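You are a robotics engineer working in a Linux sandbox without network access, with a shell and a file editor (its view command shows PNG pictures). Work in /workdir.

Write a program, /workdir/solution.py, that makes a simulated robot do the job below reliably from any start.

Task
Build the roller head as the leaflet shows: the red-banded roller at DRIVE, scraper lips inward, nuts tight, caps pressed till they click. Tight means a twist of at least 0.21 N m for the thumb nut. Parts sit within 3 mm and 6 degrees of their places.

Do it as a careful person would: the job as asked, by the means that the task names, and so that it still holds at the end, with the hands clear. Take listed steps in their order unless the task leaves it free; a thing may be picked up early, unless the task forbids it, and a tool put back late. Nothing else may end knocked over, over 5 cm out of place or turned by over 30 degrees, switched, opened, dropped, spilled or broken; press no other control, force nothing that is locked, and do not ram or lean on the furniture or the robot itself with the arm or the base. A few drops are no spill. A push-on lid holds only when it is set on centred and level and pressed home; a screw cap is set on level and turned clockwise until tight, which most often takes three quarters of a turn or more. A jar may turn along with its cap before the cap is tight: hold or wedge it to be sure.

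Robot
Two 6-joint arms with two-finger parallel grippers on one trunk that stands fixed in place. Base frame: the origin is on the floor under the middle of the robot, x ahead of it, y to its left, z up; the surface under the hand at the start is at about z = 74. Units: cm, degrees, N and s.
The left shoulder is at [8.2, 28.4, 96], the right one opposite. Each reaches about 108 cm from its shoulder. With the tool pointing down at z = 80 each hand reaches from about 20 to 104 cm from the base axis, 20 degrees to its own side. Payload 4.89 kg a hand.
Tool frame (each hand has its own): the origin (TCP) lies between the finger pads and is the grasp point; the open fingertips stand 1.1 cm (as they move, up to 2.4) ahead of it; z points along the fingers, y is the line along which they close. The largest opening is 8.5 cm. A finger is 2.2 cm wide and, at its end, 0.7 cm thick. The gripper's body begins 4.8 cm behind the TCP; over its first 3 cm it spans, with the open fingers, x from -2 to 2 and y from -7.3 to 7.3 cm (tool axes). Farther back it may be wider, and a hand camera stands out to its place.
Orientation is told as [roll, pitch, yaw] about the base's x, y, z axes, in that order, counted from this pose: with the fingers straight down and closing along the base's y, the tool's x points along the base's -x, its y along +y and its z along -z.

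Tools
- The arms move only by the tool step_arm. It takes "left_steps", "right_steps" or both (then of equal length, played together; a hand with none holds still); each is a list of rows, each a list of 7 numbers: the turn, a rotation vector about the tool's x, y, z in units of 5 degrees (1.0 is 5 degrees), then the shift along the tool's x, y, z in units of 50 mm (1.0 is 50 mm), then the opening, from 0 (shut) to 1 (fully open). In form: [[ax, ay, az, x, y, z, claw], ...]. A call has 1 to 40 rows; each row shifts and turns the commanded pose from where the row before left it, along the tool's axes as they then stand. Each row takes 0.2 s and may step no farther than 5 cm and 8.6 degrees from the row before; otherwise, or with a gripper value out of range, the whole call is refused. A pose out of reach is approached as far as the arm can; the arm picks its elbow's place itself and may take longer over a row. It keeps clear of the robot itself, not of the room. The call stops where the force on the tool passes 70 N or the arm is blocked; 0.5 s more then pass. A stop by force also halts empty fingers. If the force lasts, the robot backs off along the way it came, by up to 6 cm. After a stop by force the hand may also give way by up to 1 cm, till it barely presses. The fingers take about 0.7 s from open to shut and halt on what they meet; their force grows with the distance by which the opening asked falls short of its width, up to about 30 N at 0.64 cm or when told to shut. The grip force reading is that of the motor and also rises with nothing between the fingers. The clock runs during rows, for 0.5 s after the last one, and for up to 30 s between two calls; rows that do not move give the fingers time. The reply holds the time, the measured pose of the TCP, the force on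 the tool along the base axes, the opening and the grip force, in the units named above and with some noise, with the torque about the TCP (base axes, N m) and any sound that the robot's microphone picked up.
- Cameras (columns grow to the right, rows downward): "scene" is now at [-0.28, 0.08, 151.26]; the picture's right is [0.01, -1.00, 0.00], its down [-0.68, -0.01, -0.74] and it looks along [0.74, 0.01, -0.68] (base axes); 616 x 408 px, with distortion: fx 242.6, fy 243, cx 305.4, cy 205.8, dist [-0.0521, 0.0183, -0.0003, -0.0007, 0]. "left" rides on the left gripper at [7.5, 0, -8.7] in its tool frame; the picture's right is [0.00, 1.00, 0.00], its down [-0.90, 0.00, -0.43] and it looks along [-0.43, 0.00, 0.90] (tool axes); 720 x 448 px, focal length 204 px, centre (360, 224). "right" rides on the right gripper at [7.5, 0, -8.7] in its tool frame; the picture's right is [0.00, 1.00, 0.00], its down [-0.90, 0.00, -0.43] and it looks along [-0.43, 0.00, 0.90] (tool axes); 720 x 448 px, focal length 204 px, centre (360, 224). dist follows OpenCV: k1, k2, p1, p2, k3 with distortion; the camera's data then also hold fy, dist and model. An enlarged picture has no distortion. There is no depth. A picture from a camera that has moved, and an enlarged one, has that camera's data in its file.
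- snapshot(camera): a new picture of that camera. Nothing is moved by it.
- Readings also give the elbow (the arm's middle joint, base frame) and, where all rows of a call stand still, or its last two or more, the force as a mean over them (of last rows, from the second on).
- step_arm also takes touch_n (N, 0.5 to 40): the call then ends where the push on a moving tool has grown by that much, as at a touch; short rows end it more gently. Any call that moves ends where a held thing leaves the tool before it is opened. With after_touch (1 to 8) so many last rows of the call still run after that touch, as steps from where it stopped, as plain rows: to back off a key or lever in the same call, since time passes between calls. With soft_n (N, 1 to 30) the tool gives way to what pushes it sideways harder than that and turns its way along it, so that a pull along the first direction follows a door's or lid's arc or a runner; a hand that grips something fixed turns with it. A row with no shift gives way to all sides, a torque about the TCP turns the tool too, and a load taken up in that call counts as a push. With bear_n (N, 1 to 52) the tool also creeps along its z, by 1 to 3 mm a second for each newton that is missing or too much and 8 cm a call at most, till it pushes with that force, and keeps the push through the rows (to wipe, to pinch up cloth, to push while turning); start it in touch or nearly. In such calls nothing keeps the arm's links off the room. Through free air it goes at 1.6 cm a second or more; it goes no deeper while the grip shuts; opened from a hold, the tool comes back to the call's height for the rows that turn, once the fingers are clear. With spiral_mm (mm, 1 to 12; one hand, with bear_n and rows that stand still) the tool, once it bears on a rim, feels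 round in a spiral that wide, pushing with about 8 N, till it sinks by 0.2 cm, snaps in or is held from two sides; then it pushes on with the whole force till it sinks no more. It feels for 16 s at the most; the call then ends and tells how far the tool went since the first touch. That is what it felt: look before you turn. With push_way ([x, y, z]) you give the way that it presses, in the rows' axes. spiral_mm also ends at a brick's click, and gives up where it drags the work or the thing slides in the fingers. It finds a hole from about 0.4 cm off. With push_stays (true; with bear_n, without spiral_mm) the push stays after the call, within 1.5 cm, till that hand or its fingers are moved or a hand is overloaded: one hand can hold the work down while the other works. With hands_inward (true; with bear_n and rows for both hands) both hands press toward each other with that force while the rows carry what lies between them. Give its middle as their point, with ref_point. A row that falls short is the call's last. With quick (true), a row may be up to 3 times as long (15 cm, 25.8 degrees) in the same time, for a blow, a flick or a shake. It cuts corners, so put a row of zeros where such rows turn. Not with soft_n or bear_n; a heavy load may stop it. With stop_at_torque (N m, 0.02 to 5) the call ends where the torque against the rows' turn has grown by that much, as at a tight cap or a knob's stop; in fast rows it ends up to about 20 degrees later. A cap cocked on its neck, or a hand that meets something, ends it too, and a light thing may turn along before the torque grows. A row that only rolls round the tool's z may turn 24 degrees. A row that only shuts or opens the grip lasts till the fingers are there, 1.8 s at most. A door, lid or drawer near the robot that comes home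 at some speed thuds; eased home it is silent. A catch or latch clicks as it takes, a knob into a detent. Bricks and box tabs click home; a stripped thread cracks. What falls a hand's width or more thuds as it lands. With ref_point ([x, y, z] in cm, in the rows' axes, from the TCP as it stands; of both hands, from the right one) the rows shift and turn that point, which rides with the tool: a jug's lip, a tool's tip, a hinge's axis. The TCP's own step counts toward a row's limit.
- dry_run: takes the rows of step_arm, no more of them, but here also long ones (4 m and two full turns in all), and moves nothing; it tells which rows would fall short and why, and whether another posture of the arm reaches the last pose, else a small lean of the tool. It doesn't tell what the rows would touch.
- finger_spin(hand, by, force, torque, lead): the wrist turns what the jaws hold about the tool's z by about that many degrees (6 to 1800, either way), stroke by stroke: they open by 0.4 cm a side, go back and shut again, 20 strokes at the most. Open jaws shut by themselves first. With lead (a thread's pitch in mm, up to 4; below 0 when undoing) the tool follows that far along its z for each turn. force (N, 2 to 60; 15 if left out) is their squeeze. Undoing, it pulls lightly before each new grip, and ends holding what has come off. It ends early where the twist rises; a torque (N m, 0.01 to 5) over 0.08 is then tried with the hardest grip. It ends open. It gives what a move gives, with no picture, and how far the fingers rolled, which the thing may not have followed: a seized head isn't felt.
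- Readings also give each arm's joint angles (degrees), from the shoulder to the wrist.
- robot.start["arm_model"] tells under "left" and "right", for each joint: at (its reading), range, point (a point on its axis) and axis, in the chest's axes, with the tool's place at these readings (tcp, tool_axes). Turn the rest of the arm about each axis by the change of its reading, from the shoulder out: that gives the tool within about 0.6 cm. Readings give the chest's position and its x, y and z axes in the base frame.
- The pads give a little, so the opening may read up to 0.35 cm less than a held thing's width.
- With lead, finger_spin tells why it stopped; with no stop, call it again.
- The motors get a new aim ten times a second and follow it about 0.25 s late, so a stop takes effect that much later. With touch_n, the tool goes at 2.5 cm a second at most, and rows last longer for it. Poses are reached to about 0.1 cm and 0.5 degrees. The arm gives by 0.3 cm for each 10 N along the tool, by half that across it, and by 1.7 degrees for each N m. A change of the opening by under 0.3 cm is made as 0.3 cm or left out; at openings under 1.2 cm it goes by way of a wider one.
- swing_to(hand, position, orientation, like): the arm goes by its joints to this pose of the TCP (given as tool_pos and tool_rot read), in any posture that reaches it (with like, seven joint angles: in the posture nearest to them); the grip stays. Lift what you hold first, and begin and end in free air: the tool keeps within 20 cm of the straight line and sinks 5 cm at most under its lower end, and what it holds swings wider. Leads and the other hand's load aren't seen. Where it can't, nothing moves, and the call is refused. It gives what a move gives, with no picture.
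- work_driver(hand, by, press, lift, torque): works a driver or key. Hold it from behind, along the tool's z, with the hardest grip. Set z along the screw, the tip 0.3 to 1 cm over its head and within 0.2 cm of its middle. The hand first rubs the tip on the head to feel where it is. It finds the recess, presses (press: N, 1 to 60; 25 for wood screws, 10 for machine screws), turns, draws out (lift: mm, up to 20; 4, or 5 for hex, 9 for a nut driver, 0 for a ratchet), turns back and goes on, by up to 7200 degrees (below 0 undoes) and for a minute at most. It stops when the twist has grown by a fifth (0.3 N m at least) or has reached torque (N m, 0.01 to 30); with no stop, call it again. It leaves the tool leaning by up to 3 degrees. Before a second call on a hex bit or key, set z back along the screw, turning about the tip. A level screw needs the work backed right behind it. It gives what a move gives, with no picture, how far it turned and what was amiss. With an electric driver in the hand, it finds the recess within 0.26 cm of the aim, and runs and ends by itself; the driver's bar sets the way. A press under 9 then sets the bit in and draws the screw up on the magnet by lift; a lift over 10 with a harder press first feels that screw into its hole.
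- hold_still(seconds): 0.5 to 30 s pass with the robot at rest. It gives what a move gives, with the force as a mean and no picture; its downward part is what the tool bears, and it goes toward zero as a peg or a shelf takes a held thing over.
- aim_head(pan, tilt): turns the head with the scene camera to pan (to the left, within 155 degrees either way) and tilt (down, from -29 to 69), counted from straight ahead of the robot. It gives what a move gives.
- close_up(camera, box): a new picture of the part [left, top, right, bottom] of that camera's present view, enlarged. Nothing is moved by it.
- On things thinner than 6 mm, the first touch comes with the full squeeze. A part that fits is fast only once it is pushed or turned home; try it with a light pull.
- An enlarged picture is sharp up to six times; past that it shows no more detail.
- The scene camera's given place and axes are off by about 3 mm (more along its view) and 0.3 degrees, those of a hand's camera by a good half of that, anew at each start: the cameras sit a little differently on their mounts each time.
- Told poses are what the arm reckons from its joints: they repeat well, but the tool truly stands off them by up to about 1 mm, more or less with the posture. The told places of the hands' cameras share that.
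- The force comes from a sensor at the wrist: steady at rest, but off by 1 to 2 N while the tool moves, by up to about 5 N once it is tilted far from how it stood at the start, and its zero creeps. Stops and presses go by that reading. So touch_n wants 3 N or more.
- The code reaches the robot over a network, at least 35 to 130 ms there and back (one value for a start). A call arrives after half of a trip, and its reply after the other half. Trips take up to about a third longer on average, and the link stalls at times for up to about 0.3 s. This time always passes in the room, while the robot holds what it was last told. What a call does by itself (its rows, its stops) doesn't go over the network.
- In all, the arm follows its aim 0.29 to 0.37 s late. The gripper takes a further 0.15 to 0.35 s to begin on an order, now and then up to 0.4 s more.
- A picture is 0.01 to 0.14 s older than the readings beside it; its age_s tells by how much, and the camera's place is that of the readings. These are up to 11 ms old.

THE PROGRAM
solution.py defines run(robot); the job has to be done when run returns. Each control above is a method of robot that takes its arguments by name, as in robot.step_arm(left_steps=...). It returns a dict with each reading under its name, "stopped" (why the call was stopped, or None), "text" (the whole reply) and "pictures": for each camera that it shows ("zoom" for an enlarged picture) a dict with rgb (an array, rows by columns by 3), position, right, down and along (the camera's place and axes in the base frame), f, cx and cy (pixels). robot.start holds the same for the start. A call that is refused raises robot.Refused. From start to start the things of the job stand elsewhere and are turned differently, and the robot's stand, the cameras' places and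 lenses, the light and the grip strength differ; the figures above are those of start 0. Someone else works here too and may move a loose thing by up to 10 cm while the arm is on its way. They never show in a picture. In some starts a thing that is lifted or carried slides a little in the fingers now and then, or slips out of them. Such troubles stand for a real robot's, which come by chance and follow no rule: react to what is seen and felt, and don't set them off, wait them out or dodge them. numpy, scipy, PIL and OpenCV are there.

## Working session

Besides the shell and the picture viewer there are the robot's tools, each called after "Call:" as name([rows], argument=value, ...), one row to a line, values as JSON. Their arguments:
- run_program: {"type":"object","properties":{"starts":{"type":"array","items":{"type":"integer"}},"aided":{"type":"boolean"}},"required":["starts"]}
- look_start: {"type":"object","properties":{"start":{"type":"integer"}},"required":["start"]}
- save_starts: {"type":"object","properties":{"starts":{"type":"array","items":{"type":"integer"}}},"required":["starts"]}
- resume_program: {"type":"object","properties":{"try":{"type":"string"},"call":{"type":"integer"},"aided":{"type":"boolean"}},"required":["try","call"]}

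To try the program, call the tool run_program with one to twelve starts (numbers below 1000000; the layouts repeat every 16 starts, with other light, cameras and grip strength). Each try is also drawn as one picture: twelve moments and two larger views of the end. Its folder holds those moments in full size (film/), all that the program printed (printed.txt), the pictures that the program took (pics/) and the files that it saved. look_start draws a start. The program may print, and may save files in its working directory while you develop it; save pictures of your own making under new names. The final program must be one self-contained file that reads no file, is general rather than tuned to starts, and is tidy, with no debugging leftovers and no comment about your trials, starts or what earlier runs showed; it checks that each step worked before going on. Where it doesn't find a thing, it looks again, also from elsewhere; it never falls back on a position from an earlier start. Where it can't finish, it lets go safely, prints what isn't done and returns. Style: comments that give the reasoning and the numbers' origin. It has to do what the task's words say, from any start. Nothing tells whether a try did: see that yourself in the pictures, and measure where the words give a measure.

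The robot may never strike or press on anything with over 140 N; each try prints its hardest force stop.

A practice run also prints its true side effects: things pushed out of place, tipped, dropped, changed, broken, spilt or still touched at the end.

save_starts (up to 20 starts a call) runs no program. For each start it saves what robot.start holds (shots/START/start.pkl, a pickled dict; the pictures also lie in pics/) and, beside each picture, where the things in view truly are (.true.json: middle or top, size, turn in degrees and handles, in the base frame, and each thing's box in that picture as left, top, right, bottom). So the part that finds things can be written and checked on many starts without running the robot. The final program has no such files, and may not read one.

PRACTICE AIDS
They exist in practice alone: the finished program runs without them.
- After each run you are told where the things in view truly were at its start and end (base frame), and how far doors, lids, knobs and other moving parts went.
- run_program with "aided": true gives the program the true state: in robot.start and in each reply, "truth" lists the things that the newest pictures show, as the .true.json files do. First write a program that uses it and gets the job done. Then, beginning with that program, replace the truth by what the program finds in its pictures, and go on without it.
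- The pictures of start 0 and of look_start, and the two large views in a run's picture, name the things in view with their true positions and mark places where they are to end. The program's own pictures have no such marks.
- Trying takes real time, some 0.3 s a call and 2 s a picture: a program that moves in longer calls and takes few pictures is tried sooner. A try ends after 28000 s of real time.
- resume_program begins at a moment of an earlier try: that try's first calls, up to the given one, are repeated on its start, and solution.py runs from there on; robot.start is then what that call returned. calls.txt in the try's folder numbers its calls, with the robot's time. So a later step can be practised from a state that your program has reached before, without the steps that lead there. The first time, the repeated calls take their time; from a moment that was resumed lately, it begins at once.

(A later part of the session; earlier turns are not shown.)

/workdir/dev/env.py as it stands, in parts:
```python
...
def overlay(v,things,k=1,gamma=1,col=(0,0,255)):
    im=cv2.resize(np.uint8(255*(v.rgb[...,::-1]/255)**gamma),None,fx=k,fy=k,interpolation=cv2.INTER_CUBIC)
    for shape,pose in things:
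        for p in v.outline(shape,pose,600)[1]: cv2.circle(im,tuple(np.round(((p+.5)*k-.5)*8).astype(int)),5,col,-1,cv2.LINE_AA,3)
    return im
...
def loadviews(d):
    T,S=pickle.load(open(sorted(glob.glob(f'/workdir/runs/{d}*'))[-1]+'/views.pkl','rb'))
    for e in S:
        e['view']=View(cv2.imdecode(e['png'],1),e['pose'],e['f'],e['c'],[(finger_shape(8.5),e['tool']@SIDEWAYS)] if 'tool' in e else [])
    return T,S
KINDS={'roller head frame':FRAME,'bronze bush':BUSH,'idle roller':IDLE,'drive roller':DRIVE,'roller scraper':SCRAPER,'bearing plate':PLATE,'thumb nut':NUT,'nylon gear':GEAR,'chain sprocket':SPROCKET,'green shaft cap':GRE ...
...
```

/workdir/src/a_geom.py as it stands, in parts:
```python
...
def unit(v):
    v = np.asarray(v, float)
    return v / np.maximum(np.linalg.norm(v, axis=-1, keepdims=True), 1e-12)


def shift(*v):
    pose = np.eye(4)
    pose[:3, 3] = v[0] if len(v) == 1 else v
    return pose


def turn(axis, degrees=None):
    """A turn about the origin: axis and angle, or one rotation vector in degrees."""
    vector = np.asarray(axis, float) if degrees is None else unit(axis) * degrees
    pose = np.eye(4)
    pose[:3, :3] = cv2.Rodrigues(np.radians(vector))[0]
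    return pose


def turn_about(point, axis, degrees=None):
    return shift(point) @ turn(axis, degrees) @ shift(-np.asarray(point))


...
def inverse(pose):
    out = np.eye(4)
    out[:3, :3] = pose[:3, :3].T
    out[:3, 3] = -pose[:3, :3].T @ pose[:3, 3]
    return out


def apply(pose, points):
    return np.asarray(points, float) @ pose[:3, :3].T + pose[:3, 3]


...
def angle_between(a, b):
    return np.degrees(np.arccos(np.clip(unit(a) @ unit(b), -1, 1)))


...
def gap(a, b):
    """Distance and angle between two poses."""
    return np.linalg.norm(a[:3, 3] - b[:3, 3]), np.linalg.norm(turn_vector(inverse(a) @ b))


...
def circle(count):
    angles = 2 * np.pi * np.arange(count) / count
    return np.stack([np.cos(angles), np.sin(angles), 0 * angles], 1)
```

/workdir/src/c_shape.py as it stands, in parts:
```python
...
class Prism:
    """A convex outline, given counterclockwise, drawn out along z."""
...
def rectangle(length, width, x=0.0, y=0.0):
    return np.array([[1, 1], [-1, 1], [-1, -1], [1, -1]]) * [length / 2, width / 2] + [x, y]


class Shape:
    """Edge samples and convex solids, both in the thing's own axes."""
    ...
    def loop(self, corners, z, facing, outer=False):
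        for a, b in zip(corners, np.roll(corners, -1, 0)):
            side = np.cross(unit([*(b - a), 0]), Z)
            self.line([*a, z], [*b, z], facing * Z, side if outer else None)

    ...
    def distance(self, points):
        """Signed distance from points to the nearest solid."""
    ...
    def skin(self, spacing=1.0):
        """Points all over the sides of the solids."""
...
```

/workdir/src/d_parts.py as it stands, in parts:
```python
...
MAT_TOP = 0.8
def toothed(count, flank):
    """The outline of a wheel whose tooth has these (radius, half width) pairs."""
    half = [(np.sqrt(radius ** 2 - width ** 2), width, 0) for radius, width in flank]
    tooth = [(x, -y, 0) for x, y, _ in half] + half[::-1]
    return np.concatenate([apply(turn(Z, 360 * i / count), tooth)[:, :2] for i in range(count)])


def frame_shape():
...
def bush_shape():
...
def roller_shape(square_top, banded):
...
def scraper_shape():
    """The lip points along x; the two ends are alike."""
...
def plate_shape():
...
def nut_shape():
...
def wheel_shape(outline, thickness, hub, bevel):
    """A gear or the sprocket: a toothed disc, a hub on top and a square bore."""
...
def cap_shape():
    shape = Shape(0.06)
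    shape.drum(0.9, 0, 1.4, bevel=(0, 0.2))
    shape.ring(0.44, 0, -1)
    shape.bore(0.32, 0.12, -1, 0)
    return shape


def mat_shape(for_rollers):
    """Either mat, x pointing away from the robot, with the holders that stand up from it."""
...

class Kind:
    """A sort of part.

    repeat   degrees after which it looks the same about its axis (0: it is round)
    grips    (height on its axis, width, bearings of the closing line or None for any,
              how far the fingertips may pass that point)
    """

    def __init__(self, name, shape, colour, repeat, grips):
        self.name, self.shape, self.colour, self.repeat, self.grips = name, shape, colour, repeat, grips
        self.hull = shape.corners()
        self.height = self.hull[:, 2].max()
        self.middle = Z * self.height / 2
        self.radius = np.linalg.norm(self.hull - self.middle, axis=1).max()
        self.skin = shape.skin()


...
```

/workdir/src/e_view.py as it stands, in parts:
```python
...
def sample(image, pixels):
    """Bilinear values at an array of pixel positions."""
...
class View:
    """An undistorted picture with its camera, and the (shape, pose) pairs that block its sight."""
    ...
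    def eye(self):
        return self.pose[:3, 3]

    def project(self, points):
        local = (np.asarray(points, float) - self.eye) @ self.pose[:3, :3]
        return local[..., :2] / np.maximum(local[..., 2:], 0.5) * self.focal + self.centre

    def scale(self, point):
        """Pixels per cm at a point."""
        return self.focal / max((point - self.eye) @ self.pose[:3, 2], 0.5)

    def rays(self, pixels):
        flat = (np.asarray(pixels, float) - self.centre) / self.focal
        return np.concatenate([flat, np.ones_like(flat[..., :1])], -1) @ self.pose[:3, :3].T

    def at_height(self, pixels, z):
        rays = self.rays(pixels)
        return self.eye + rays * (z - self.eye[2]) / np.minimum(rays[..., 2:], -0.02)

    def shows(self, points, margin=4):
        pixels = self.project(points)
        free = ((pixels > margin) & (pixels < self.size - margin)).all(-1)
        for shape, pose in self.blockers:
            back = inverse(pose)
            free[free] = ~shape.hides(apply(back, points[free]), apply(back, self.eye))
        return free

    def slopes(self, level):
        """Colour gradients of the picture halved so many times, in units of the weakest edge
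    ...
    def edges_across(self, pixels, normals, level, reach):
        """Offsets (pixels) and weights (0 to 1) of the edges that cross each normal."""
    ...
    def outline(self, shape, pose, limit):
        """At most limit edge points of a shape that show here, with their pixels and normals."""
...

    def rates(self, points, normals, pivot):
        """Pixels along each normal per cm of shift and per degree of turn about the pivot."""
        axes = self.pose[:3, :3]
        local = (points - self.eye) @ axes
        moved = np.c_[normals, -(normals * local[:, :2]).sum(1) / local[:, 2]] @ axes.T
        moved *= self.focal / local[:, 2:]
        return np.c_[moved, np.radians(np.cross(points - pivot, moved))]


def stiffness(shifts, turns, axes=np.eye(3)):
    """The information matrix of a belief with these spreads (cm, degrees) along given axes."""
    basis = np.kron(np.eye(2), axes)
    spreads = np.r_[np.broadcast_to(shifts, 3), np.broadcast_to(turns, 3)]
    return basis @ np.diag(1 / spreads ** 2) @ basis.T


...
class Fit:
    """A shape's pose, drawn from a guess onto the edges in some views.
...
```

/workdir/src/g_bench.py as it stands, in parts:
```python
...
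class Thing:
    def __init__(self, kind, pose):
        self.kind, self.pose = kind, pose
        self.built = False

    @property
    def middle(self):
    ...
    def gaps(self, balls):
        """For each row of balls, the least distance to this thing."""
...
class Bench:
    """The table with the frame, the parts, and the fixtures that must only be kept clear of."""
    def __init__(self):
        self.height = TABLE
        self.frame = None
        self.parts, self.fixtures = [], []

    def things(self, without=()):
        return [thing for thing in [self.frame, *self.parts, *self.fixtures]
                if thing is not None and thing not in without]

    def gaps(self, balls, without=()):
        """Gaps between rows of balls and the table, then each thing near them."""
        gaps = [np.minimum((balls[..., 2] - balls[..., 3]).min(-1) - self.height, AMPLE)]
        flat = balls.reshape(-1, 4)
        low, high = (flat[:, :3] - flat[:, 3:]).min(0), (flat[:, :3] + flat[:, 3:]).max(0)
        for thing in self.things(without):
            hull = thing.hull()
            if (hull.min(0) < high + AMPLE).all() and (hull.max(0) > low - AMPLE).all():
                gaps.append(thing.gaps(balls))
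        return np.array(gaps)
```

View /workdir/dev/a.png

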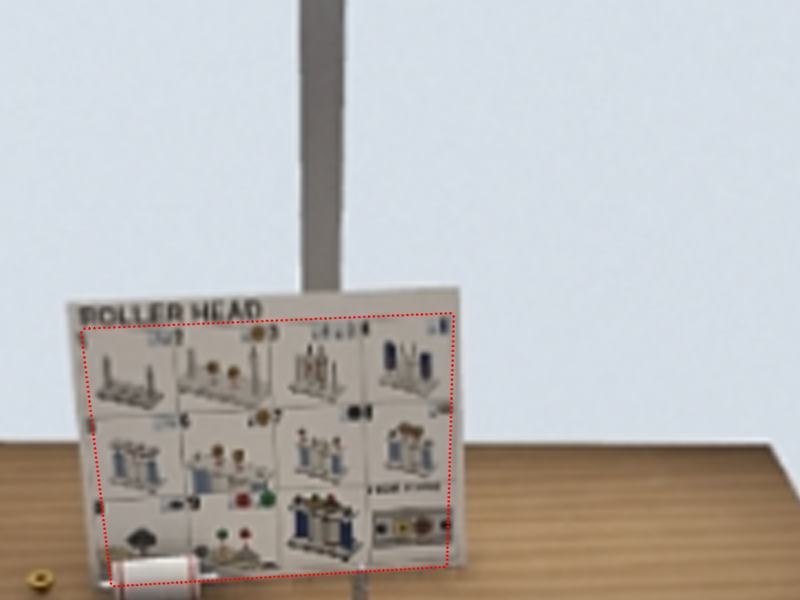

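```bash
cd /workdir && python - <<'E'
s=open('src/d_parts.py').read()
a=s.index('class Kind:')
s=s[:a]+'''def leaflet_shape():
    """An A3 sheet; x runs up it from its foot."""
    shape = Shape(0.4)
    shape.loop(rectangle(29.7, 42, 14.85), 0, 1)
    shape.solids.append(Prism(rectangle(29.7, 42, 14.85), -0.4, 0))
    return shape


def spins(span, step):
    return [turn(Z, angle) for angle in np.arange(0, span - 1e-6, step)]


def lying(*rolls):
    """On its side, pointing any way, after each of these turns about its own axis."""
    return [spin @ turn(Y, 90) @ turn(Z, roll) for spin in spins(360, 12) for roll in rolls]


def over(height):
    """The turn that stands a thing of this height on its head, in the same place."""
    return turn_about(Z * height / 2, X, 180)


class Kind:
    """A sort of thing.

    colour, blob   its tint, and the width (cm) of the patch that it makes in a picture
    count          how many there are
    rests          the orientations in which it can lie on a level top
    twins          moves after which it looks nearly the same, to be told apart by small edges
    same           moves after which it is the same
    """

    def __init__(self, name, shape, colour, blob, count, rests, twins=(), same=(np.eye(4),)):
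        self.name, self.shape, self.colour, self.blob, self.count = name, shape, colour, blob, count
        self.rests, self.twins, self.same = rests, list(twins), np.array(same)
        self.hull, self.skin = shape.corners(), shape.skin()
        low, high = self.hull.min(0), self.hull.max(0)
        grid = np.stack(np.meshgrid(*np.linspace(low, high, 23)[1::2].T), -1).reshape(-1, 3)
        inside = grid[shape.distance(grid) < 0]
        self.middle = inside.mean(0) if name in ("frame", "leaflet") else Z * inside[:, 2].mean()
        self.core = inside[np.linspace(0, len(inside) - 1, 37).astype(int)]
        self.radius = np.linalg.norm(self.hull - self.middle, axis=1).max()
        self.holds = []


def either_way(rests):
    return rests + [rest @ turn(X, 180) for rest in rests]


def round_kind(name, shape, colour, blob, count):
    return Kind(name, shape, colour, blob, count, either_way([np.eye(4)]) + lying(0)[::2],
                [over(shape.corners()[:, 2].max())], spins(360, 15))


def roller_kind(name, square_top, banded):
    return Kind(name, roller_shape(square_top, banded), "white", 5, 1, [np.eye(4)] + lying(0),
                spins(90, 10)[1:] + [over(12.2)], spins(360, 15))


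def wheel_kind(name, teeth, flank, sizes, colour, count):
    pitch = 360 / teeth
    return Kind(name, wheel_shape(toothed(teeth, flank), *sizes), colour, 4, count,
                either_way(spins(pitch, pitch / 4)), spins(90 if teeth == 16 else 360, pitch)[1:],
                spins(360, 90))


ASKEW = [turn(Z, angle) for angle in range(-30, 31, 6)]  # mats and leaflet face the robot
ROLLER_MAT = Kind("roller mat", mat_shape(True), "purple", 20, 1, ASKEW)
PLATE_MAT = Kind("plate mat", mat_shape(False), "purple", 20, 1, ASKEW)
LEAFLET = Kind("leaflet", leaflet_shape(), "white", 25, 1, [spin @ turn(Y, -60) for spin in ASKEW])
FRAME = Kind("frame", frame_shape(), "white", 9, 1, spins(180, 10))
PLATE = Kind("plate", plate_shape(), "white", 5, 1, spins(180, 8), same=either_way(spins(360, 180)))
PLATE.same = np.array([spin @ flip for spin in spins(360, 180) for flip in (np.eye(4), over(1.0))])
DRIVE = roller_kind("drive roller", 15.4, True)
IDLE = roller_kind("idle roller", 14.0, False)
SCRAPER = Kind("scraper", scraper_shape(), "blue", 3, 2, spins(360, 20) + lying(90, 180),
               spins(360, 90)[1:], [np.eye(4), over(9.6)])
GEAR = wheel_kind("gear", 16, [(2.2, 0.27), (2.6, 0.2), (2.9, 0.095)], (1.0, 1.3, 0), "cream", 2)
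SPROCKET = wheel_kind("sprocket", 13, [(1.75, 0.31), (2.2, 0.09)], (0.4, 1.2, 0.06), "grey", 1)
BUSH = round_kind("bush", bush_shape(), "bronze", 2.2, 4)
NUT = round_kind("nut", nut_shape(), "black", 2.4, 2)
RED_CAP = round_kind("red cap", cap_shape(), "red", 1.6, 1)
GREEN_CAP = round_kind("green cap", cap_shape(), "green", 1.6, 1)
FIXTURES = (ROLLER_MAT, PLATE_MAT, LEAFLET)
PARTS = (PLATE, DRIVE, IDLE, SCRAPER, GEAR, SPROCKET, BUSH, NUT, RED_CAP, GREEN_CAP)  # large first


'''
s=s.replace('''spins(180, 8), same=either_way(spins(360, 180)))
PLATE.same = np.array([spin @ flip for spin in spins(360, 180) for flip in (np.eye(4), over(1.0))])''','''spins(180, 8),
             same=[spin @ flip for spin in spins(360, 180) for flip in (np.eye(4), over(1.0))])''')
open('src/d_parts.py','w').write(s)

s=open('src/e_view.py').read()
s=s.replace('''    def shows(self, points, margin=4):''','''    def around(self, point, radius, scale=np.inf):
        """The piece that shows radius cm round a point, at no more than scale pixels per cm."""
        centre, half = self.project(point), 1.3 * radius * self.scale(point) + 8
        low = np.clip(centre - half, 0, self.size - 16).astype(int)
        high = np.clip(centre + half, low + 16, self.size).astype(int)
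        rgb, shrink = self.rgb[low[1]:high[1], low[0]:high[0]], min(1, scale / self.scale(point))
        if shrink < 1:
            rgb = cv2.resize(rgb, None, fx=shrink, fy=shrink, interpolation=cv2.INTER_AREA)
        return View(rgb, self.pose, self.focal * shrink, (self.centre - low + 0.5) * shrink - 0.5,
                    self.blockers)

    def shows(self, points, margin=4):''')
s=s.replace('''    def rates(self, points, normals, pivot):''','''    def agreement(self, shape, pose):
        """The length of a shape's edges that the picture bears out, less a due for all of them."""
        _, pixels, normals, _ = self.outline(shape, pose, 3000)
        if not len(pixels):
            return 0.0
        offsets, weights = self.edges_across(pixels, normals, 0, 3)
        return ((weights * np.exp(-0.5 * offsets ** 2)).max(1) - 0.35).sum() * shape.spacing

    def rates(self, points, normals, pivot):''')
open('src/e_view.py','w').write(s)

s=open('src/g_bench.py').read()
s=s.replace('''        self.built = False
''','''        self.built = False
        self.inspected = False  # seen from near by a hand camera since it last moved
''')
s=s.replace('''        self.frame = None
        self.parts, self.fixtures = [], []

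    def things(self, without=()):
        return [thing for thing in [self.frame, *self.parts, *self.fixtures]
                if thing is not None and thing not in without]
''','''        self.outline = None  # the table top's corners
        self.things = []

    def all(self, *kinds):
        return [thing for thing in self.things if thing.kind in kinds]

    @property
    def frame(self):
        return self.all(FRAME)[0]

    def inside(self, point):
        """How far a point lies inside the table's edge."""
        return cv2.pointPolygonTest(self.outline, (float(point[0]), float(point[1])), True)

    def floor(self, kind, point):
        """The height on which a thing of this kind would rest at a point."""
        for mat in self.all(ROLLER_MAT, PLATE_MAT) if kind not in FIXTURES else ():
            if abs(apply(inverse(mat.pose), point)[:2]).max() < 12.8:
                return self.height + MAT_TOP + (kind is PLATE and mat.kind is PLATE_MAT)  # on its rails
        return self.height
''')
s=s.replace('''        for thing in self.things(without):
            hull = thing.hull()
            if (hull''','''        for thing in self.things:
            hull = thing.hull()
            if thing not in without and (hull''')
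open('src/g_bench.py','w').write(s)
E
cat > src/j_find.py <<'E'
# ---------------------------------------------------------------------------
# Finding things: colour proposes places, and the edges of the models decide
# ---------------------------------------------------------------------------

def ramp(value, none, full):
    return np.clip((value - none) / (full - none), 0, 1)


def tints(rgb):
    """For each colour of the kit, how well every pixel shows it (0 to 1).

    The light's colour cancels when all is taken relative to the wooden top.  The bounds
    enclose the values measured on each kind of part.
    """
    red, green, blue = cv2.split(np.log(cv2.GaussianBlur(rgb.astype(np.float32), (0, 0), 1) + 6))
    u, v, light = red - green, blue - green, green
    wood = (abs(u - 0.22) < 0.12) & (abs(v + 0.32) < 0.16) & (light > 4)
    usual = [np.median(value[wood]) for value in (u, v, light)] if wood.mean() > 0.02 else (0.21, -0.31, 5)
    u, v, light = u - np.float32(usual[0]), v - np.float32(usual[1]), light - np.float32(usual[2])
    grey = ramp(np.hypot(u + 0.2, v - 0.31), 0.2, 0.12)
    return {"wood": lambda: ramp(np.hypot(u, v), 0.16, 0.1),
            "purple": lambda: ramp(np.hypot(u + 0.09, v - 0.62), 0.2, 0.12),
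            "white": lambda: grey * ramp(light, -0.7, -0.35),
            "grey": lambda: grey * ramp(light, 0.55, 0.2),
            "black": lambda: grey * ramp(light, 0.2, -0.2),
            "bronze": lambda: ramp(v, -0.1, -0.22) * ramp(u, -0.45, -0.3),
            "cream": lambda: ramp(u + v, -0.02, -0.09) * ramp(np.hypot(u, v), 0.4, 0.28),
            "blue": lambda: ramp(u, -0.25, -0.4) * ramp(v, 0.45, 0.6),
            "green": lambda: ramp(u, -0.4, -0.55) * ramp(v, 0.3, 0.15),
            "red": lambda: ramp(u, 0.3, 0.5) * ramp(v, -0.1, 0.05)}


def paint(mask, view, thing, value):
    """Fills a thing's silhouette."""
    for solid in thing.kind.shape.solids + thing.kind.shape.bulk:
        corners = np.concatenate([np.c_[solid.outline(), np.full(len(solid.outline()), z)]
                                  for z in (solid.low, solid.high)])
        pixels = np.clip(view.project(apply(thing.pose, corners)), -9000, 9000)
        cv2.fillConvexPoly(mask, cv2.convexHull(np.round(pixels).astype(np.int32)), value)


class Sighting(Thing):
    """A thing as one picture shows it.  score and colour are 0 to 1; worth ranks rivals."""

    def __init__(self, kind, guess, view, slack, belief):
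        fit = Fit(kind.shape, guess, [view], slack, belief)
        if kind.twins and fit.score > 0.25:
            poses = [fit.pose] + [fit.pose @ twin for twin in kind.twins]
            # A twin that would have to stand on its head in the table is no rival.
            floor = apply(fit.pose, kind.hull)[:, 2].min() - 1
            best = max((pose for pose in poses if apply(pose, kind.hull)[:, 2].min() > floor),
                       key=lambda pose: view.agreement(kind.shape, pose))
            if best is not fit.pose:
                fit = Fit(kind.shape, best, [view], 2 / view.scale(best[:3, 3]), belief)
        super().__init__(kind, fit.pose)
        self.score, self.share, self.information = fit.score, fit.share, fit.information
        self.worth, self.colour = view.agreement(kind.shape, fit.pose), 1.0


class Finder:
    """Looks for things in one picture."""

    def __init__(self, view, bench):
        self.view, self.bench, self.own = view, bench, list(view.blockers)
        self.tint = functools.lru_cache(None)(lambda colour, table=tints(view.rgb): table[colour]())

    def piece(self, point, radius, without=(), scale=np.inf):
        """A piece of the picture that knows what may stand in the way of that point."""
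        piece, sight = self.view.around(point, radius, scale), unit(point - self.view.eye)
        piece.blockers = self.own + [
            (thing.kind.shape, thing.pose) for thing in self.bench.things
            if thing not in without and thing.kind not in FIXTURES
            and np.linalg.norm(np.cross(thing.middle - point, sight)) < radius + thing.kind.radius]
        return piece

    def table_outline(self):
        count, labels, stats, _ = cv2.connectedComponentsWithStats(cv2.morphologyEx(
            np.uint8(self.tint("wood") > 0.5), cv2.MORPH_OPEN, np.ones((7, 7), np.uint8)))
        large = 1 + np.flatnonzero(stats[1:, cv2.CC_STAT_AREA] > 0.3 * stats[1:, cv2.CC_STAT_AREA].max())
        hull = cv2.convexHull(cv2.findNonZero(np.uint8(np.isin(labels, large))))[:, 0]
        return self.view.at_height(hull, self.bench.height)[:, :2].astype(np.float32)

    def spots(self, kind, most):
        """Pixels at the middle of patches of a kind's colour that nothing known accounts for."""
        view, bench = self.view, self.bench
        free = np.zeros(view.rgb.shape[:2], np.uint8)
        top = np.c_[bench.outline, np.full(len(bench.outline), bench.height)]
        cv2.fillConvexPoly(free, cv2.convexHull(np.clip(view.project(top), -9000, 9000).astype(np.int32)), 1)
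        for thing in bench.things:
            # Tall things can stand in front of the leaflet, and anything can lie on a mat.
            if thing.kind not in FIXTURES or thing.kind.colour == kind.colour or thing.kind is LEAFLET:
                paint(free, view, thing, 0)
        patch = self.tint(kind.colour) * free
        if kind is GEAR:  # paler than the wood by little, but toothed
            patch *= ramp(cv2.morphologyEx(view.rgb[..., 1].astype(np.float32), cv2.MORPH_GRADIENT,
                                           np.ones((7, 7))) / (view.rgb[..., 1] + 20.0), 0.1, 0.25)
        size = kind.blob * view.scale(view.at_height(view.size / 2, bench.height))
        step = max(1, int(size / 8))
        patch = cv2.resize(patch, None, fx=1 / step, fy=1 / step, interpolation=cv2.INTER_AREA)
        patch = cv2.GaussianBlur(patch, (0, 0), 0.3 * size / step, borderType=cv2.BORDER_CONSTANT)
        spots = []
        while len(spots) < most and patch.max() > 0.1:
            peak = cv2.minMaxLoc(patch)[3]
            spots.append((np.array(peak) + 0.5) * step)
            cv2.circle(patch, peak, int((0.75 * size + 0.25 * size * kind.radius / kind.blob) / step), 0, -1)
        return spots

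    def rested(self, kind, rest, pixel):
        """The pose in which a thing, resting so, has its middle on a pixel."""
        pose = rest @ shift(-kind.middle)
        rise = -apply(pose, kind.hull)[:, 2].min()
        floor = self.bench.floor(kind, self.view.at_height(pixel, self.bench.height + MAT_TOP + rise))
        return shift(self.view.at_height(pixel, floor + rise)) @ pose

    def match(self, kind, poses, window, without=()):
        """Slides each pose over the picture by up to window cm; the best place for each, best first."""
        point = np.mean([apply(pose, kind.middle) for pose in poses], 0)
        piece = self.piece(point, kind.radius + window, without, 30 / kind.radius)
        reach = int(window * piece.scale(point)) + 1
        gx, gy = piece.slopes(0)
        xx, xy, yy = (gx * gx).sum(-1), (gx * gy).sum(-1), (gy * gy).sum(-1)
        layers = []
        for angle in np.radians(np.arange(0, 180, 15)):
            across = xx * np.cos(angle) ** 2 + xy * np.sin(2 * angle) + yy * np.sin(angle) ** 2
            power = np.maximum(across - 4 * (xx + yy - across), 0).astype(np.float32)
            layers.append(cv2.blur(cv2.dilate(power / (power + 3), np.ones((2, 2))), (2, 2), anchor=(0, 0)))
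        grid = np.stack(np.meshgrid(*map(np.arange, piece.size)), -1)
        layers.append(sample(self.tint(kind.colour), self.view.project(piece.eye + piece.rays(grid)))[..., 0])
        windows = np.lib.stride_tricks.sliding_window_view(
            np.pad(layers, ((0, 0), (reach, reach), (reach, reach))), (2 * reach + 1,) * 2, (1, 2))
        found = []
        for pose in poses:
            _, pixels, normals, share = piece.outline(kind.shape, pose, 150)
            if share < 0.3 or len(pixels) < 15:
                continue
            bins = np.round(np.degrees(np.arctan2(normals[:, 1], normals[:, 0])) / 15).astype(int) % 12
            edges = windows[(bins, *np.round(pixels).astype(int).T[::-1])].mean(0)
            core = np.clip(np.round(piece.project(apply(pose, kind.core))), 0, piece.size - 1).astype(int)
            scores = edges * (0.4 + windows[(-1, *core.T[::-1])].mean(0))
            middle, best = apply(pose, kind.middle), cv2.minMaxLoc(scores)
            moved = piece.at_height(piece.project(middle) + best[3] - reach, middle[2])
            found.append((best[1], shift(moved - middle) @ pose))
        return [pose for _, pose in sorted(found, key=lambda pair: -pair[0])]

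    def sight(self, kind, pose, without=(), near=False):
        """Fits a thing.  From afar its height has to be taken on trust; from near it can be seen."""
        piece = self.piece(apply(pose, kind.middle), kind.radius + 1, without)
        level = kind in FIXTURES or kind is FRAME
        belief = stiffness([1.5, 1.5, 0.1 if level or not near else 0.6], [0.3, 0.3, 8] if level else 8)
        seen = Sighting(kind, pose, piece, 0.06 * kind.radius + 0.05, belief)
        core = apply(seen.pose, kind.core)
        core = core[piece.shows(core)] if piece.shows(core).sum() > 5 else core
        seen.colour = sample(self.tint(kind.colour), self.view.project(core)).mean()
        return seen

    def best_at(self, kind, pixel, window, without=(), near=False, first=()):
        """The best account of a kind of thing about a pixel, in any resting pose."""
        poses = self.match(kind, [*first, *(self.rested(kind, rest, pixel) for rest in kind.rests)],
                           window, without)
        chosen = []
        for pose in poses:
            if len(chosen) < 3 and all(angle_between(pose[:3, 2], other[:3, 2]) > 40
                                       or kind.radius > 4 and gap(pose, other)[1] > 25 for other in chosen):
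                chosen.append(pose)
        return max((self.sight(kind, pose, without, near) for pose in chosen),
                   key=lambda seen: seen.worth, default=None)

    def search(self, kind, near=False):
        """Adds the missing things of a kind to the bench."""
        missing = kind.count - len(self.bench.all(kind))
        if missing <= 0:
            return
        sightings = [self.best_at(kind, spot, 0.6 * kind.blob + 0.2 * kind.radius, near=near)
                     for spot in self.spots(kind, missing + 3)]
        for seen in sorted(filter(None, sightings), key=lambda seen: -seen.worth):
            LOG("   ", kind.name, seen.middle, f"tilt {seen.tilt:.0f} score {seen.score:.2f} share {seen.share:.2f} colour {seen.colour:.2f} worth {seen.worth:.1f}")
            if len(self.bench.all(kind)) < kind.count and self.credible(seen):
                self.bench.things.append(seen)

    def credible(self, seen, without=()):
        core = np.c_[apply(seen.pose, seen.kind.core), np.zeros(len(seen.kind.core))]
        others = [thing for thing in self.bench.things if thing not in without and thing.kind not in FIXTURES]
        clash = any((thing.gaps(core[:, None]) < 0).mean() > 0.2 for thing in others)
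        return (seen.score > 0.4 and seen.colour > 0.25 and seen.share > 0.3 and not clash
                and self.bench.inside(seen.middle) > 0)


E
cat > dev/tf.py <<'E'
exec(open('dev/env.py').read())
VERB=len(sys.argv)>1 and sys.argv[1]=='v'
def LOG(*a):
    if VERB: print(*a)
ims=[]
for d in sorted(glob.glob('runs/00[89]*')):
    if len(sys.argv)>2 and d[-2:] not in sys.argv[2:]: continue
    T,S=loadviews(d[5:]); v=S[0]['view']; b=Bench(); t0=time.time()
    f=Finder(v,b); b.outline=f.table_outline()
    for k in (*FIXTURES,FRAME,*PARTS): f.search(k)
    out=[]
    for t in b.things:
        if t.kind in FIXTURES: continue
        c=apply(t.pose,(t.kind.hull.min(0)+t.kind.hull.max(0))/2); m=[q for q in T if KINDS[q['name']] is t.kind]
        q=min(m,key=lambda q:np.linalg.norm(q['centre']-c),default=None)
        if q and (np.linalg.norm(q['centre']-c)>1.6 or abs(q['tilt']-t.tilt)>12): out.append(f"{t.kind.name} {c.round(1)} tilt {t.tilt:.0f} vs {q['centre']} {q['tilt']}")
    print(d[-2:],f'{time.time()-t0:.1f}s','missing',[k.name for k in (*FIXTURES,FRAME,*PARTS) if len(b.all(k))<k.count],out)
    im=overlay(v,[(t.kind.shape,t.pose) for t in b.things]); cv2.polylines(im,[v.project(np.c_[b.outline,0*b.outline[:,0]+74]).astype(np.int32)],True,(0,255,0)); ims.append(im)
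grid(ims[:3],1,size=(1900,620))
E
python dev/tf.py v 17
```

```text
    roller mat [81.99 27.44 74.53] tilt 1 score 0.61 share 1.00 colour 0.76 worth 56.8
    roller mat [81.96 27.45 74.56] tilt 1 score 0.61 share 1.00 colour 0.76 worth 55.5
    roller mat [ 81.07 -29.06  74.59] tilt 1 score 0.50 share 1.00 colour 0.67 worth 32.5
    roller mat [ 73.61 -29.03  74.47] tilt 0 score 0.33 share 1.00 colour 0.76 worth -3.9
    plate mat [ 81.28 -29.28  74.33] tilt 2 score 0.59 share 1.00 colour 0.76 worth 51.0
    plate mat [ 81.32 -29.33  74.3 ] tilt 2 score 0.58 share 1.00 colour 0.76 worth 48.0
    plate mat [ 81.32 -29.33  74.3 ] tilt 2 score 0.58 share 1.00 colour 0.76 worth 48.0
    leaflet [108.87  -0.19  87.46] tilt 60 score 0.91 share 0.57 colour 0.86 worth 46.7
    leaflet [108.87  -0.19  87.45] tilt 60 score 0.90 share 0.57 colour 0.86 worth 46.6
    leaflet [68.65 -7.67 86.92] tilt 60 score 0.33 share 1.00 colour 0.19 worth -1.8
    leaflet [61.26 -6.73 86.94] tilt 60 score 0.23 share 0.80 colour 0.23 worth -14.0
    frame [77.46 -2.25 75.5 ] tilt 0 score 0.76 share 1.00 colour 0.93 worth 78.0
    frame [117.71  22.18  75.42] tilt 1 score 0.23 share 0.88 colour 0.62 worth -16.3
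    frame [109.4   56.54  75.39] tilt 0 score 0.22 share 1.00 colour 0.27 worth -16.5
    frame [ 88.66 -29.19  76.16] tilt 0 score 0.14 share 1.00 colour 0.65 worth -34.5
    plate [ 89.29 -29.32  76.35] tilt 2 score 0.87 share 1.00 colour 0.96 worth 50.3
    plate [ 89.29 -29.32  76.35] tilt 2 score 0.87 share 1.00 colour 0.96 worth 50.3
    plate [107.01  30.3   74.49] tilt 2 score 0.33 share 1.00 colour 0.86 worth -0.9
    plate [91.96 40.13 74.5 ] tilt 3 score 0.22 share 1.00 colour 0.36 worth -10.3
    drive roller [99.15 28.09 80.19] tilt 0 score 0.76 share 1.00 colour 0.88 worth 46.6
    drive roller [99.16 28.09 80.19] tilt 0 score 0.76 share 1.00 colour 0.88 worth 46.4
    drive roller [93.69 44.72 76.29] tilt 93 score 0.35 share 1.00 colour 0.96 worth -1.1
    drive roller [93.69 44.71 76.29] tilt 93 score 0.34 share 1.00 colour 0.96 worth -1.5
    idle roller [92.76 44.23 77.03] tilt 95 score 0.66 share 1.00 colour 0.98 worth 22.6
    idle roller [92.76 44.23 77.02] tilt 95 score 0.65 share 1.00 colour 0.98 worth 22.4
    idle roller [ 63.45 -32.23  75.61] tilt 98 score 0.22 share 1.00 colour 0.10 worth -9.5
    idle roller [ 66.01 -41.23  76.74] tilt 88 score 0.18 share 1.00 colour 0.13 worth -13.0
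    scraper [80.5  23.84 79.62] tilt 0 score 0.80 share 1.00 colour 1.00 worth 30.5
    scraper [80.51 23.85 79.62] tilt 0 score 0.80 share 1.00 colour 1.00 worth 30.5
    scraper [78.85 34.45 79.61] tilt 0 score 0.87 share 1.00 colour 1.00 worth 30.4
    scraper [78.85 34.45 79.61] tilt 0 score 0.87 share 1.00 colour 1.00 worth 30.4
    scraper [80.49 23.85 79.62] tilt 0 score 0.80 share 1.00 colour 1.00 worth 30.4
    gear [ 79.23 -29.85  75.37] tilt 1 score 0.81 share 1.00 colour 0.54 worth 21.4
    gear [ 79.23 -29.85  75.37] tilt 1 score 0.81 share 1.00 colour 0.54 worth 21.4
    gear [ 79.23 -29.85  75.37] tilt 1 score 0.81 share 1.00 colour 0.54 worth 21.4
    gear [103.31 -33.9   74.57] tilt 1 score 0.76 share 1.00 colour 0.36 worth 19.5
    gear [85.65 22.36 75.66] tilt 163 score 0.19 share 0.54 colour 0.16 worth -3.4
    sprocket [ 64.8  -39.56  74.5 ] tilt 1 score 0.72 share 1.00 colour 0.84 worth 13.9
    sprocket [ 64.8  -39.56  74.5 ] tilt 1 score 0.72 share 1.00 colour 0.84 worth 13.9
    sprocket [ 66.2  -28.15  74.98] tilt 167 score 0.31 share 1.00 colour 0.62 worth -0.8
    sprocket [ 75.99 -12.4   74.52] tilt 11 score 0.32 share 1.00 colour 0.58 worth -1.4
    bush [84.31 18.99 75.87] tilt 1 score 0.85 share 1.00 colour 0.77 worth 14.4
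    bush [88.77 44.84 75.07] tilt 1 score 0.81 share 1.00 colour 1.00 worth 13.3
    bush [69.   46.86 75.09] tilt 1 score 0.75 share 1.00 colour 0.99 worth 11.5
    bush [69.   46.86 75.09] tilt 1 score 0.75 share 1.00 colour 0.99 worth 11.5
    bush [69.   46.86 75.09] tilt 1 score 0.75 share 1.00 colour 0.99 worth 11.5
    bush [69.   46.86 75.09] tilt 1 score 0.75 share 1.00 colour 0.99 worth 11.5
    bush [85.58 50.28 75.08] tilt 1 score 0.74 share 1.00 colour 0.99 worth 11.4
    nut [ 75.58 -12.45  74.95] tilt 1 score 0.75 share 1.00 colour 0.68 worth 10.4
    nut [ 66.17 -28.08  74.94] tilt 2 score 0.68 share 1.00 colour 0.79 worth 8.6
    nut [ 66.17 -28.08  74.94] tilt 2 score 0.68 share 1.00 colour 0.79 worth 8.6
    nut [ 66.17 -28.08  74.94] tilt 2 score 0.68 share 1.00 colour 0.79 worth 8.6
    nut [ 87.94 -30.07  75.51] tilt 169 score 0.45 share 0.14 colour 0.29 worth 0.4
    red cap [ 77.15 -37.19  75.46] tilt 2 score 0.88 share 1.00 colour 0.91 worth 7.9
    red cap [ 77.15 -37.19  75.46] tilt 2 score 0.88 share 1.00 colour 0.91 worth 7.9
    red cap [ 77.15 -37.19  75.46] tilt 2 score 0.88 share 1.00 colour 0.91 worth 7.9
    red cap [ 77.15 -37.19  75.46] tilt 2 score 0.88 share 1.00 colour 0.91 worth 7.9
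    green cap [ 72.39 -29.15  75.46] tilt 2 score 0.87 share 1.00 colour 0.97 worth 7.7
    green cap [ 72.39 -29.15  75.46] tilt 2 score 0.87 share 1.00 colour 0.97 worth 7.7
    green cap [ 72.39 -29.15  75.46] tilt 2 score 0.87 share 1.00 colour 0.97 worth 7.7
    green cap [ 72.39 -29.15  75.46] tilt 2 score 0.87 share 1.00 colour 0.97 worth 7.7
17 5.3s missing [] ['bush [85.6 50.3 74.9] tilt 1 vs [88.2, 44.3, 74.9] 0']
```

```bash
cd /workdir && python dev/tf.py
```

```text
18 7.1s missing [] []
17 7.3s missing [] ['bush [85.6 50.3 74.9] tilt 1 vs [88.2, 44.3, 74.9] 0']
19 7.1s missing [] []
21 6.1s missing ['plate', 'sprocket', 'bush', 'nut'] []
22 5.6s missing ['leaflet', 'drive roller', 'gear', 'sprocket', 'bush', 'nut'] ['plate [104.8   6.7  74.4] tilt 25 vs [93.7, -34.5, 76.3] 0', 'idle roller [112.1 -18.9  76.2] tilt 93 vs [94.2, 29.0, 82.5] 0']
23 6.1s missing [] ['sprocket [ 71.4 -52.9  74.7] tilt 15 vs [71.1, -51.3, 75.3] 16']
27 6.2s missing ['sprocket', 'bush', 'nut'] ['gear [ 74.6 -39.   75.5] tilt 9 vs [76.1, -40.0, 75.1] 8', 'bush [97.2 30.2 74.9] tilt 1 vs [98.8, 29.8, 74.9] 0']
28 6.1s missing [] ['nut [ 69.8 -19.2  75.5] tilt 21 vs [71.4, -19.8, 75.1] 31']
29 5.2s missing ['plate mat', 'leaflet', 'drive roller', 'idle roller', 'sprocket', 'nut'] ['plate [123.6   2.4  74.5] tilt 5 vs [102.0, -22.3, 76.3] 0']
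30 6.4s missing [] []
31 6.1s missing [] []
```

```bash
cd /workdir && python dev/tf.py v 21 22 29 | uniq | grep -E "leaflet|plate|sprocket|missing" | cut -c1-110 | head -40
```

```text
    plate mat [ 83.07 -22.18  74.25] tilt 1 score 0.49 share 1.00 colour 0.69 worth 28.2
    plate mat [ 83.04 -22.18  74.28] tilt 1 score 0.49 share 1.00 colour 0.69 worth 27.2
    leaflet [110.88   7.52  86.96] tilt 60 score 0.91 share 0.57 colour 0.76 worth 45.6
    leaflet [110.89   7.52  86.95] tilt 60 score 0.91 share 0.57 colour 0.76 worth 45.6
    leaflet [62.07  0.94 86.98] tilt 60 score 0.14 share 0.83 colour 0.17 worth -25.4
    leaflet [74.84 42.55 86.95] tilt 60 score 0.15 share 1.00 colour 0.24 worth -28.1
    plate [101.74  51.34  74.51] tilt 8 score 0.36 share 1.00 colour 0.95 worth 0.9
    plate [99.75 37.47 74.48] tilt 14 score 0.31 share 1.00 colour 0.62 worth -3.8
    plate [78.45 70.67 74.42] tilt 33 score 0.26 share 1.00 colour 0.94 worth -10.1
    plate [78.11 70.66 74.42] tilt 32 score 0.27 share 1.00 colour 0.93 worth -10.5
    sprocket [69.24 68.62 74.91] tilt 176 score 0.11 share 1.00 colour 0.80 worth -5.7
    sprocket [77.14 68.66 74.92] tilt 175 score 0.06 share 1.00 colour 0.96 worth -6.7
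    sprocket [77.14 68.66 74.93] tilt 173 score 0.06 share 1.00 colour 0.96 worth -6.9
    sprocket [80.88 68.68 74.92] tilt 174 score 0.05 share 1.00 colour 0.97 worth -7.0
21 5.8s missing ['plate', 'sprocket', 'bush', 'nut'] []
    plate mat [ 85.78 -34.72  74.28] tilt 1 score 0.57 share 1.00 colour 0.71 worth 46.9
    leaflet [ 73.   -12.24  87.08] tilt 60 score 0.35 share 1.00 colour 0.18 worth 0.1
    leaflet [109.14   5.83  86.92] tilt 60 score 0.30 share 0.58 colour 0.76 worth -4.3
    leaflet [111.39  -4.73  86.97] tilt 60 score 0.28 share 0.56 colour 0.86 worth -4.9
    plate [104.75   6.65  74.45] tilt 25 score 0.52 share 0.98 colour 0.88 worth 13.3
    plate [118.37 -18.38  74.48] tilt 5 score 0.42 share 0.99 colour 0.95 worth 6.5
    plate [118.35 -17.53  74.51] tilt 8 score 0.40 share 0.99 colour 0.87 worth 6.1
    plate [121.83  12.48  74.49] tilt 16 score 0.24 share 1.00 colour 0.96 worth -8.1
    sprocket [121.76 -23.29  74.92] tilt 174 score 0.30 share 1.00 colour 0.95 worth -1.0
    sprocket [128.78  10.79  74.47] tilt 7 score 0.29 share 1.00 colour 0.90 worth -2.3
    sprocket [103.88  26.    74.92] tilt 172 score 0.16 share 1.00 colour 0.64 worth -4.4
    sprocket [95.84 28.8  74.94] tilt 166 score 0.13 share 1.00 colour 1.00 worth -5.0
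22 5.5s missing ['leaflet', 'drive roller', 'gear', 'sprocket', 'bush', 'nut'] ['plate [104.8   6.7  74.4] til
    plate mat [ 93.61 -22.44  74.4 ] tilt 1 score 0.40 share 1.00 colour 0.64 worth 8.6
    plate mat [ 83.57 -22.39  74.33] tilt 0 score 0.27 share 1.00 colour 0.44 worth -15.8
    leaflet [77.59 24.07 87.31] tilt 60 score 0.41 share 1.00 colour 0.25 worth 9.5
    leaflet [ 85.51 -12.34  86.95] tilt 60 score 0.31 share 1.00 colour 0.25 worth -5.8
    leaflet [84.36 28.27 87.48] tilt 60 score 0.26 share 1.00 colour 0.35 worth -13.7
    leaflet [81.67 12.76 87.02] tilt 60 score 0.17 share 1.00 colour 0.43 worth -26.1
    plate [123.61   2.36  74.52] tilt 5 score 0.47 share 1.00 colour 0.88 worth 10.8
    plate [117.11  -4.28  74.5 ] tilt 2 score 0.45 share 1.00 colour 0.84 worth 7.4
    plate [118.85  28.32  74.47] tilt 7 score 0.34 share 1.00 colour 0.78 worth -0.3
    plate [118.55  22.75  74.5 ] tilt 5 score 0.34 share 1.00 colour 0.83 worth -1.1
    sprocket [61.57 37.49 74.92] tilt 174 score 0.13 share 1.00 colour 1.00 worth -5.0
    sprocket [60.79 37.5  74.92] tilt 173 score 0.13 share 1.00 colour 1.00 worth -5.0
```

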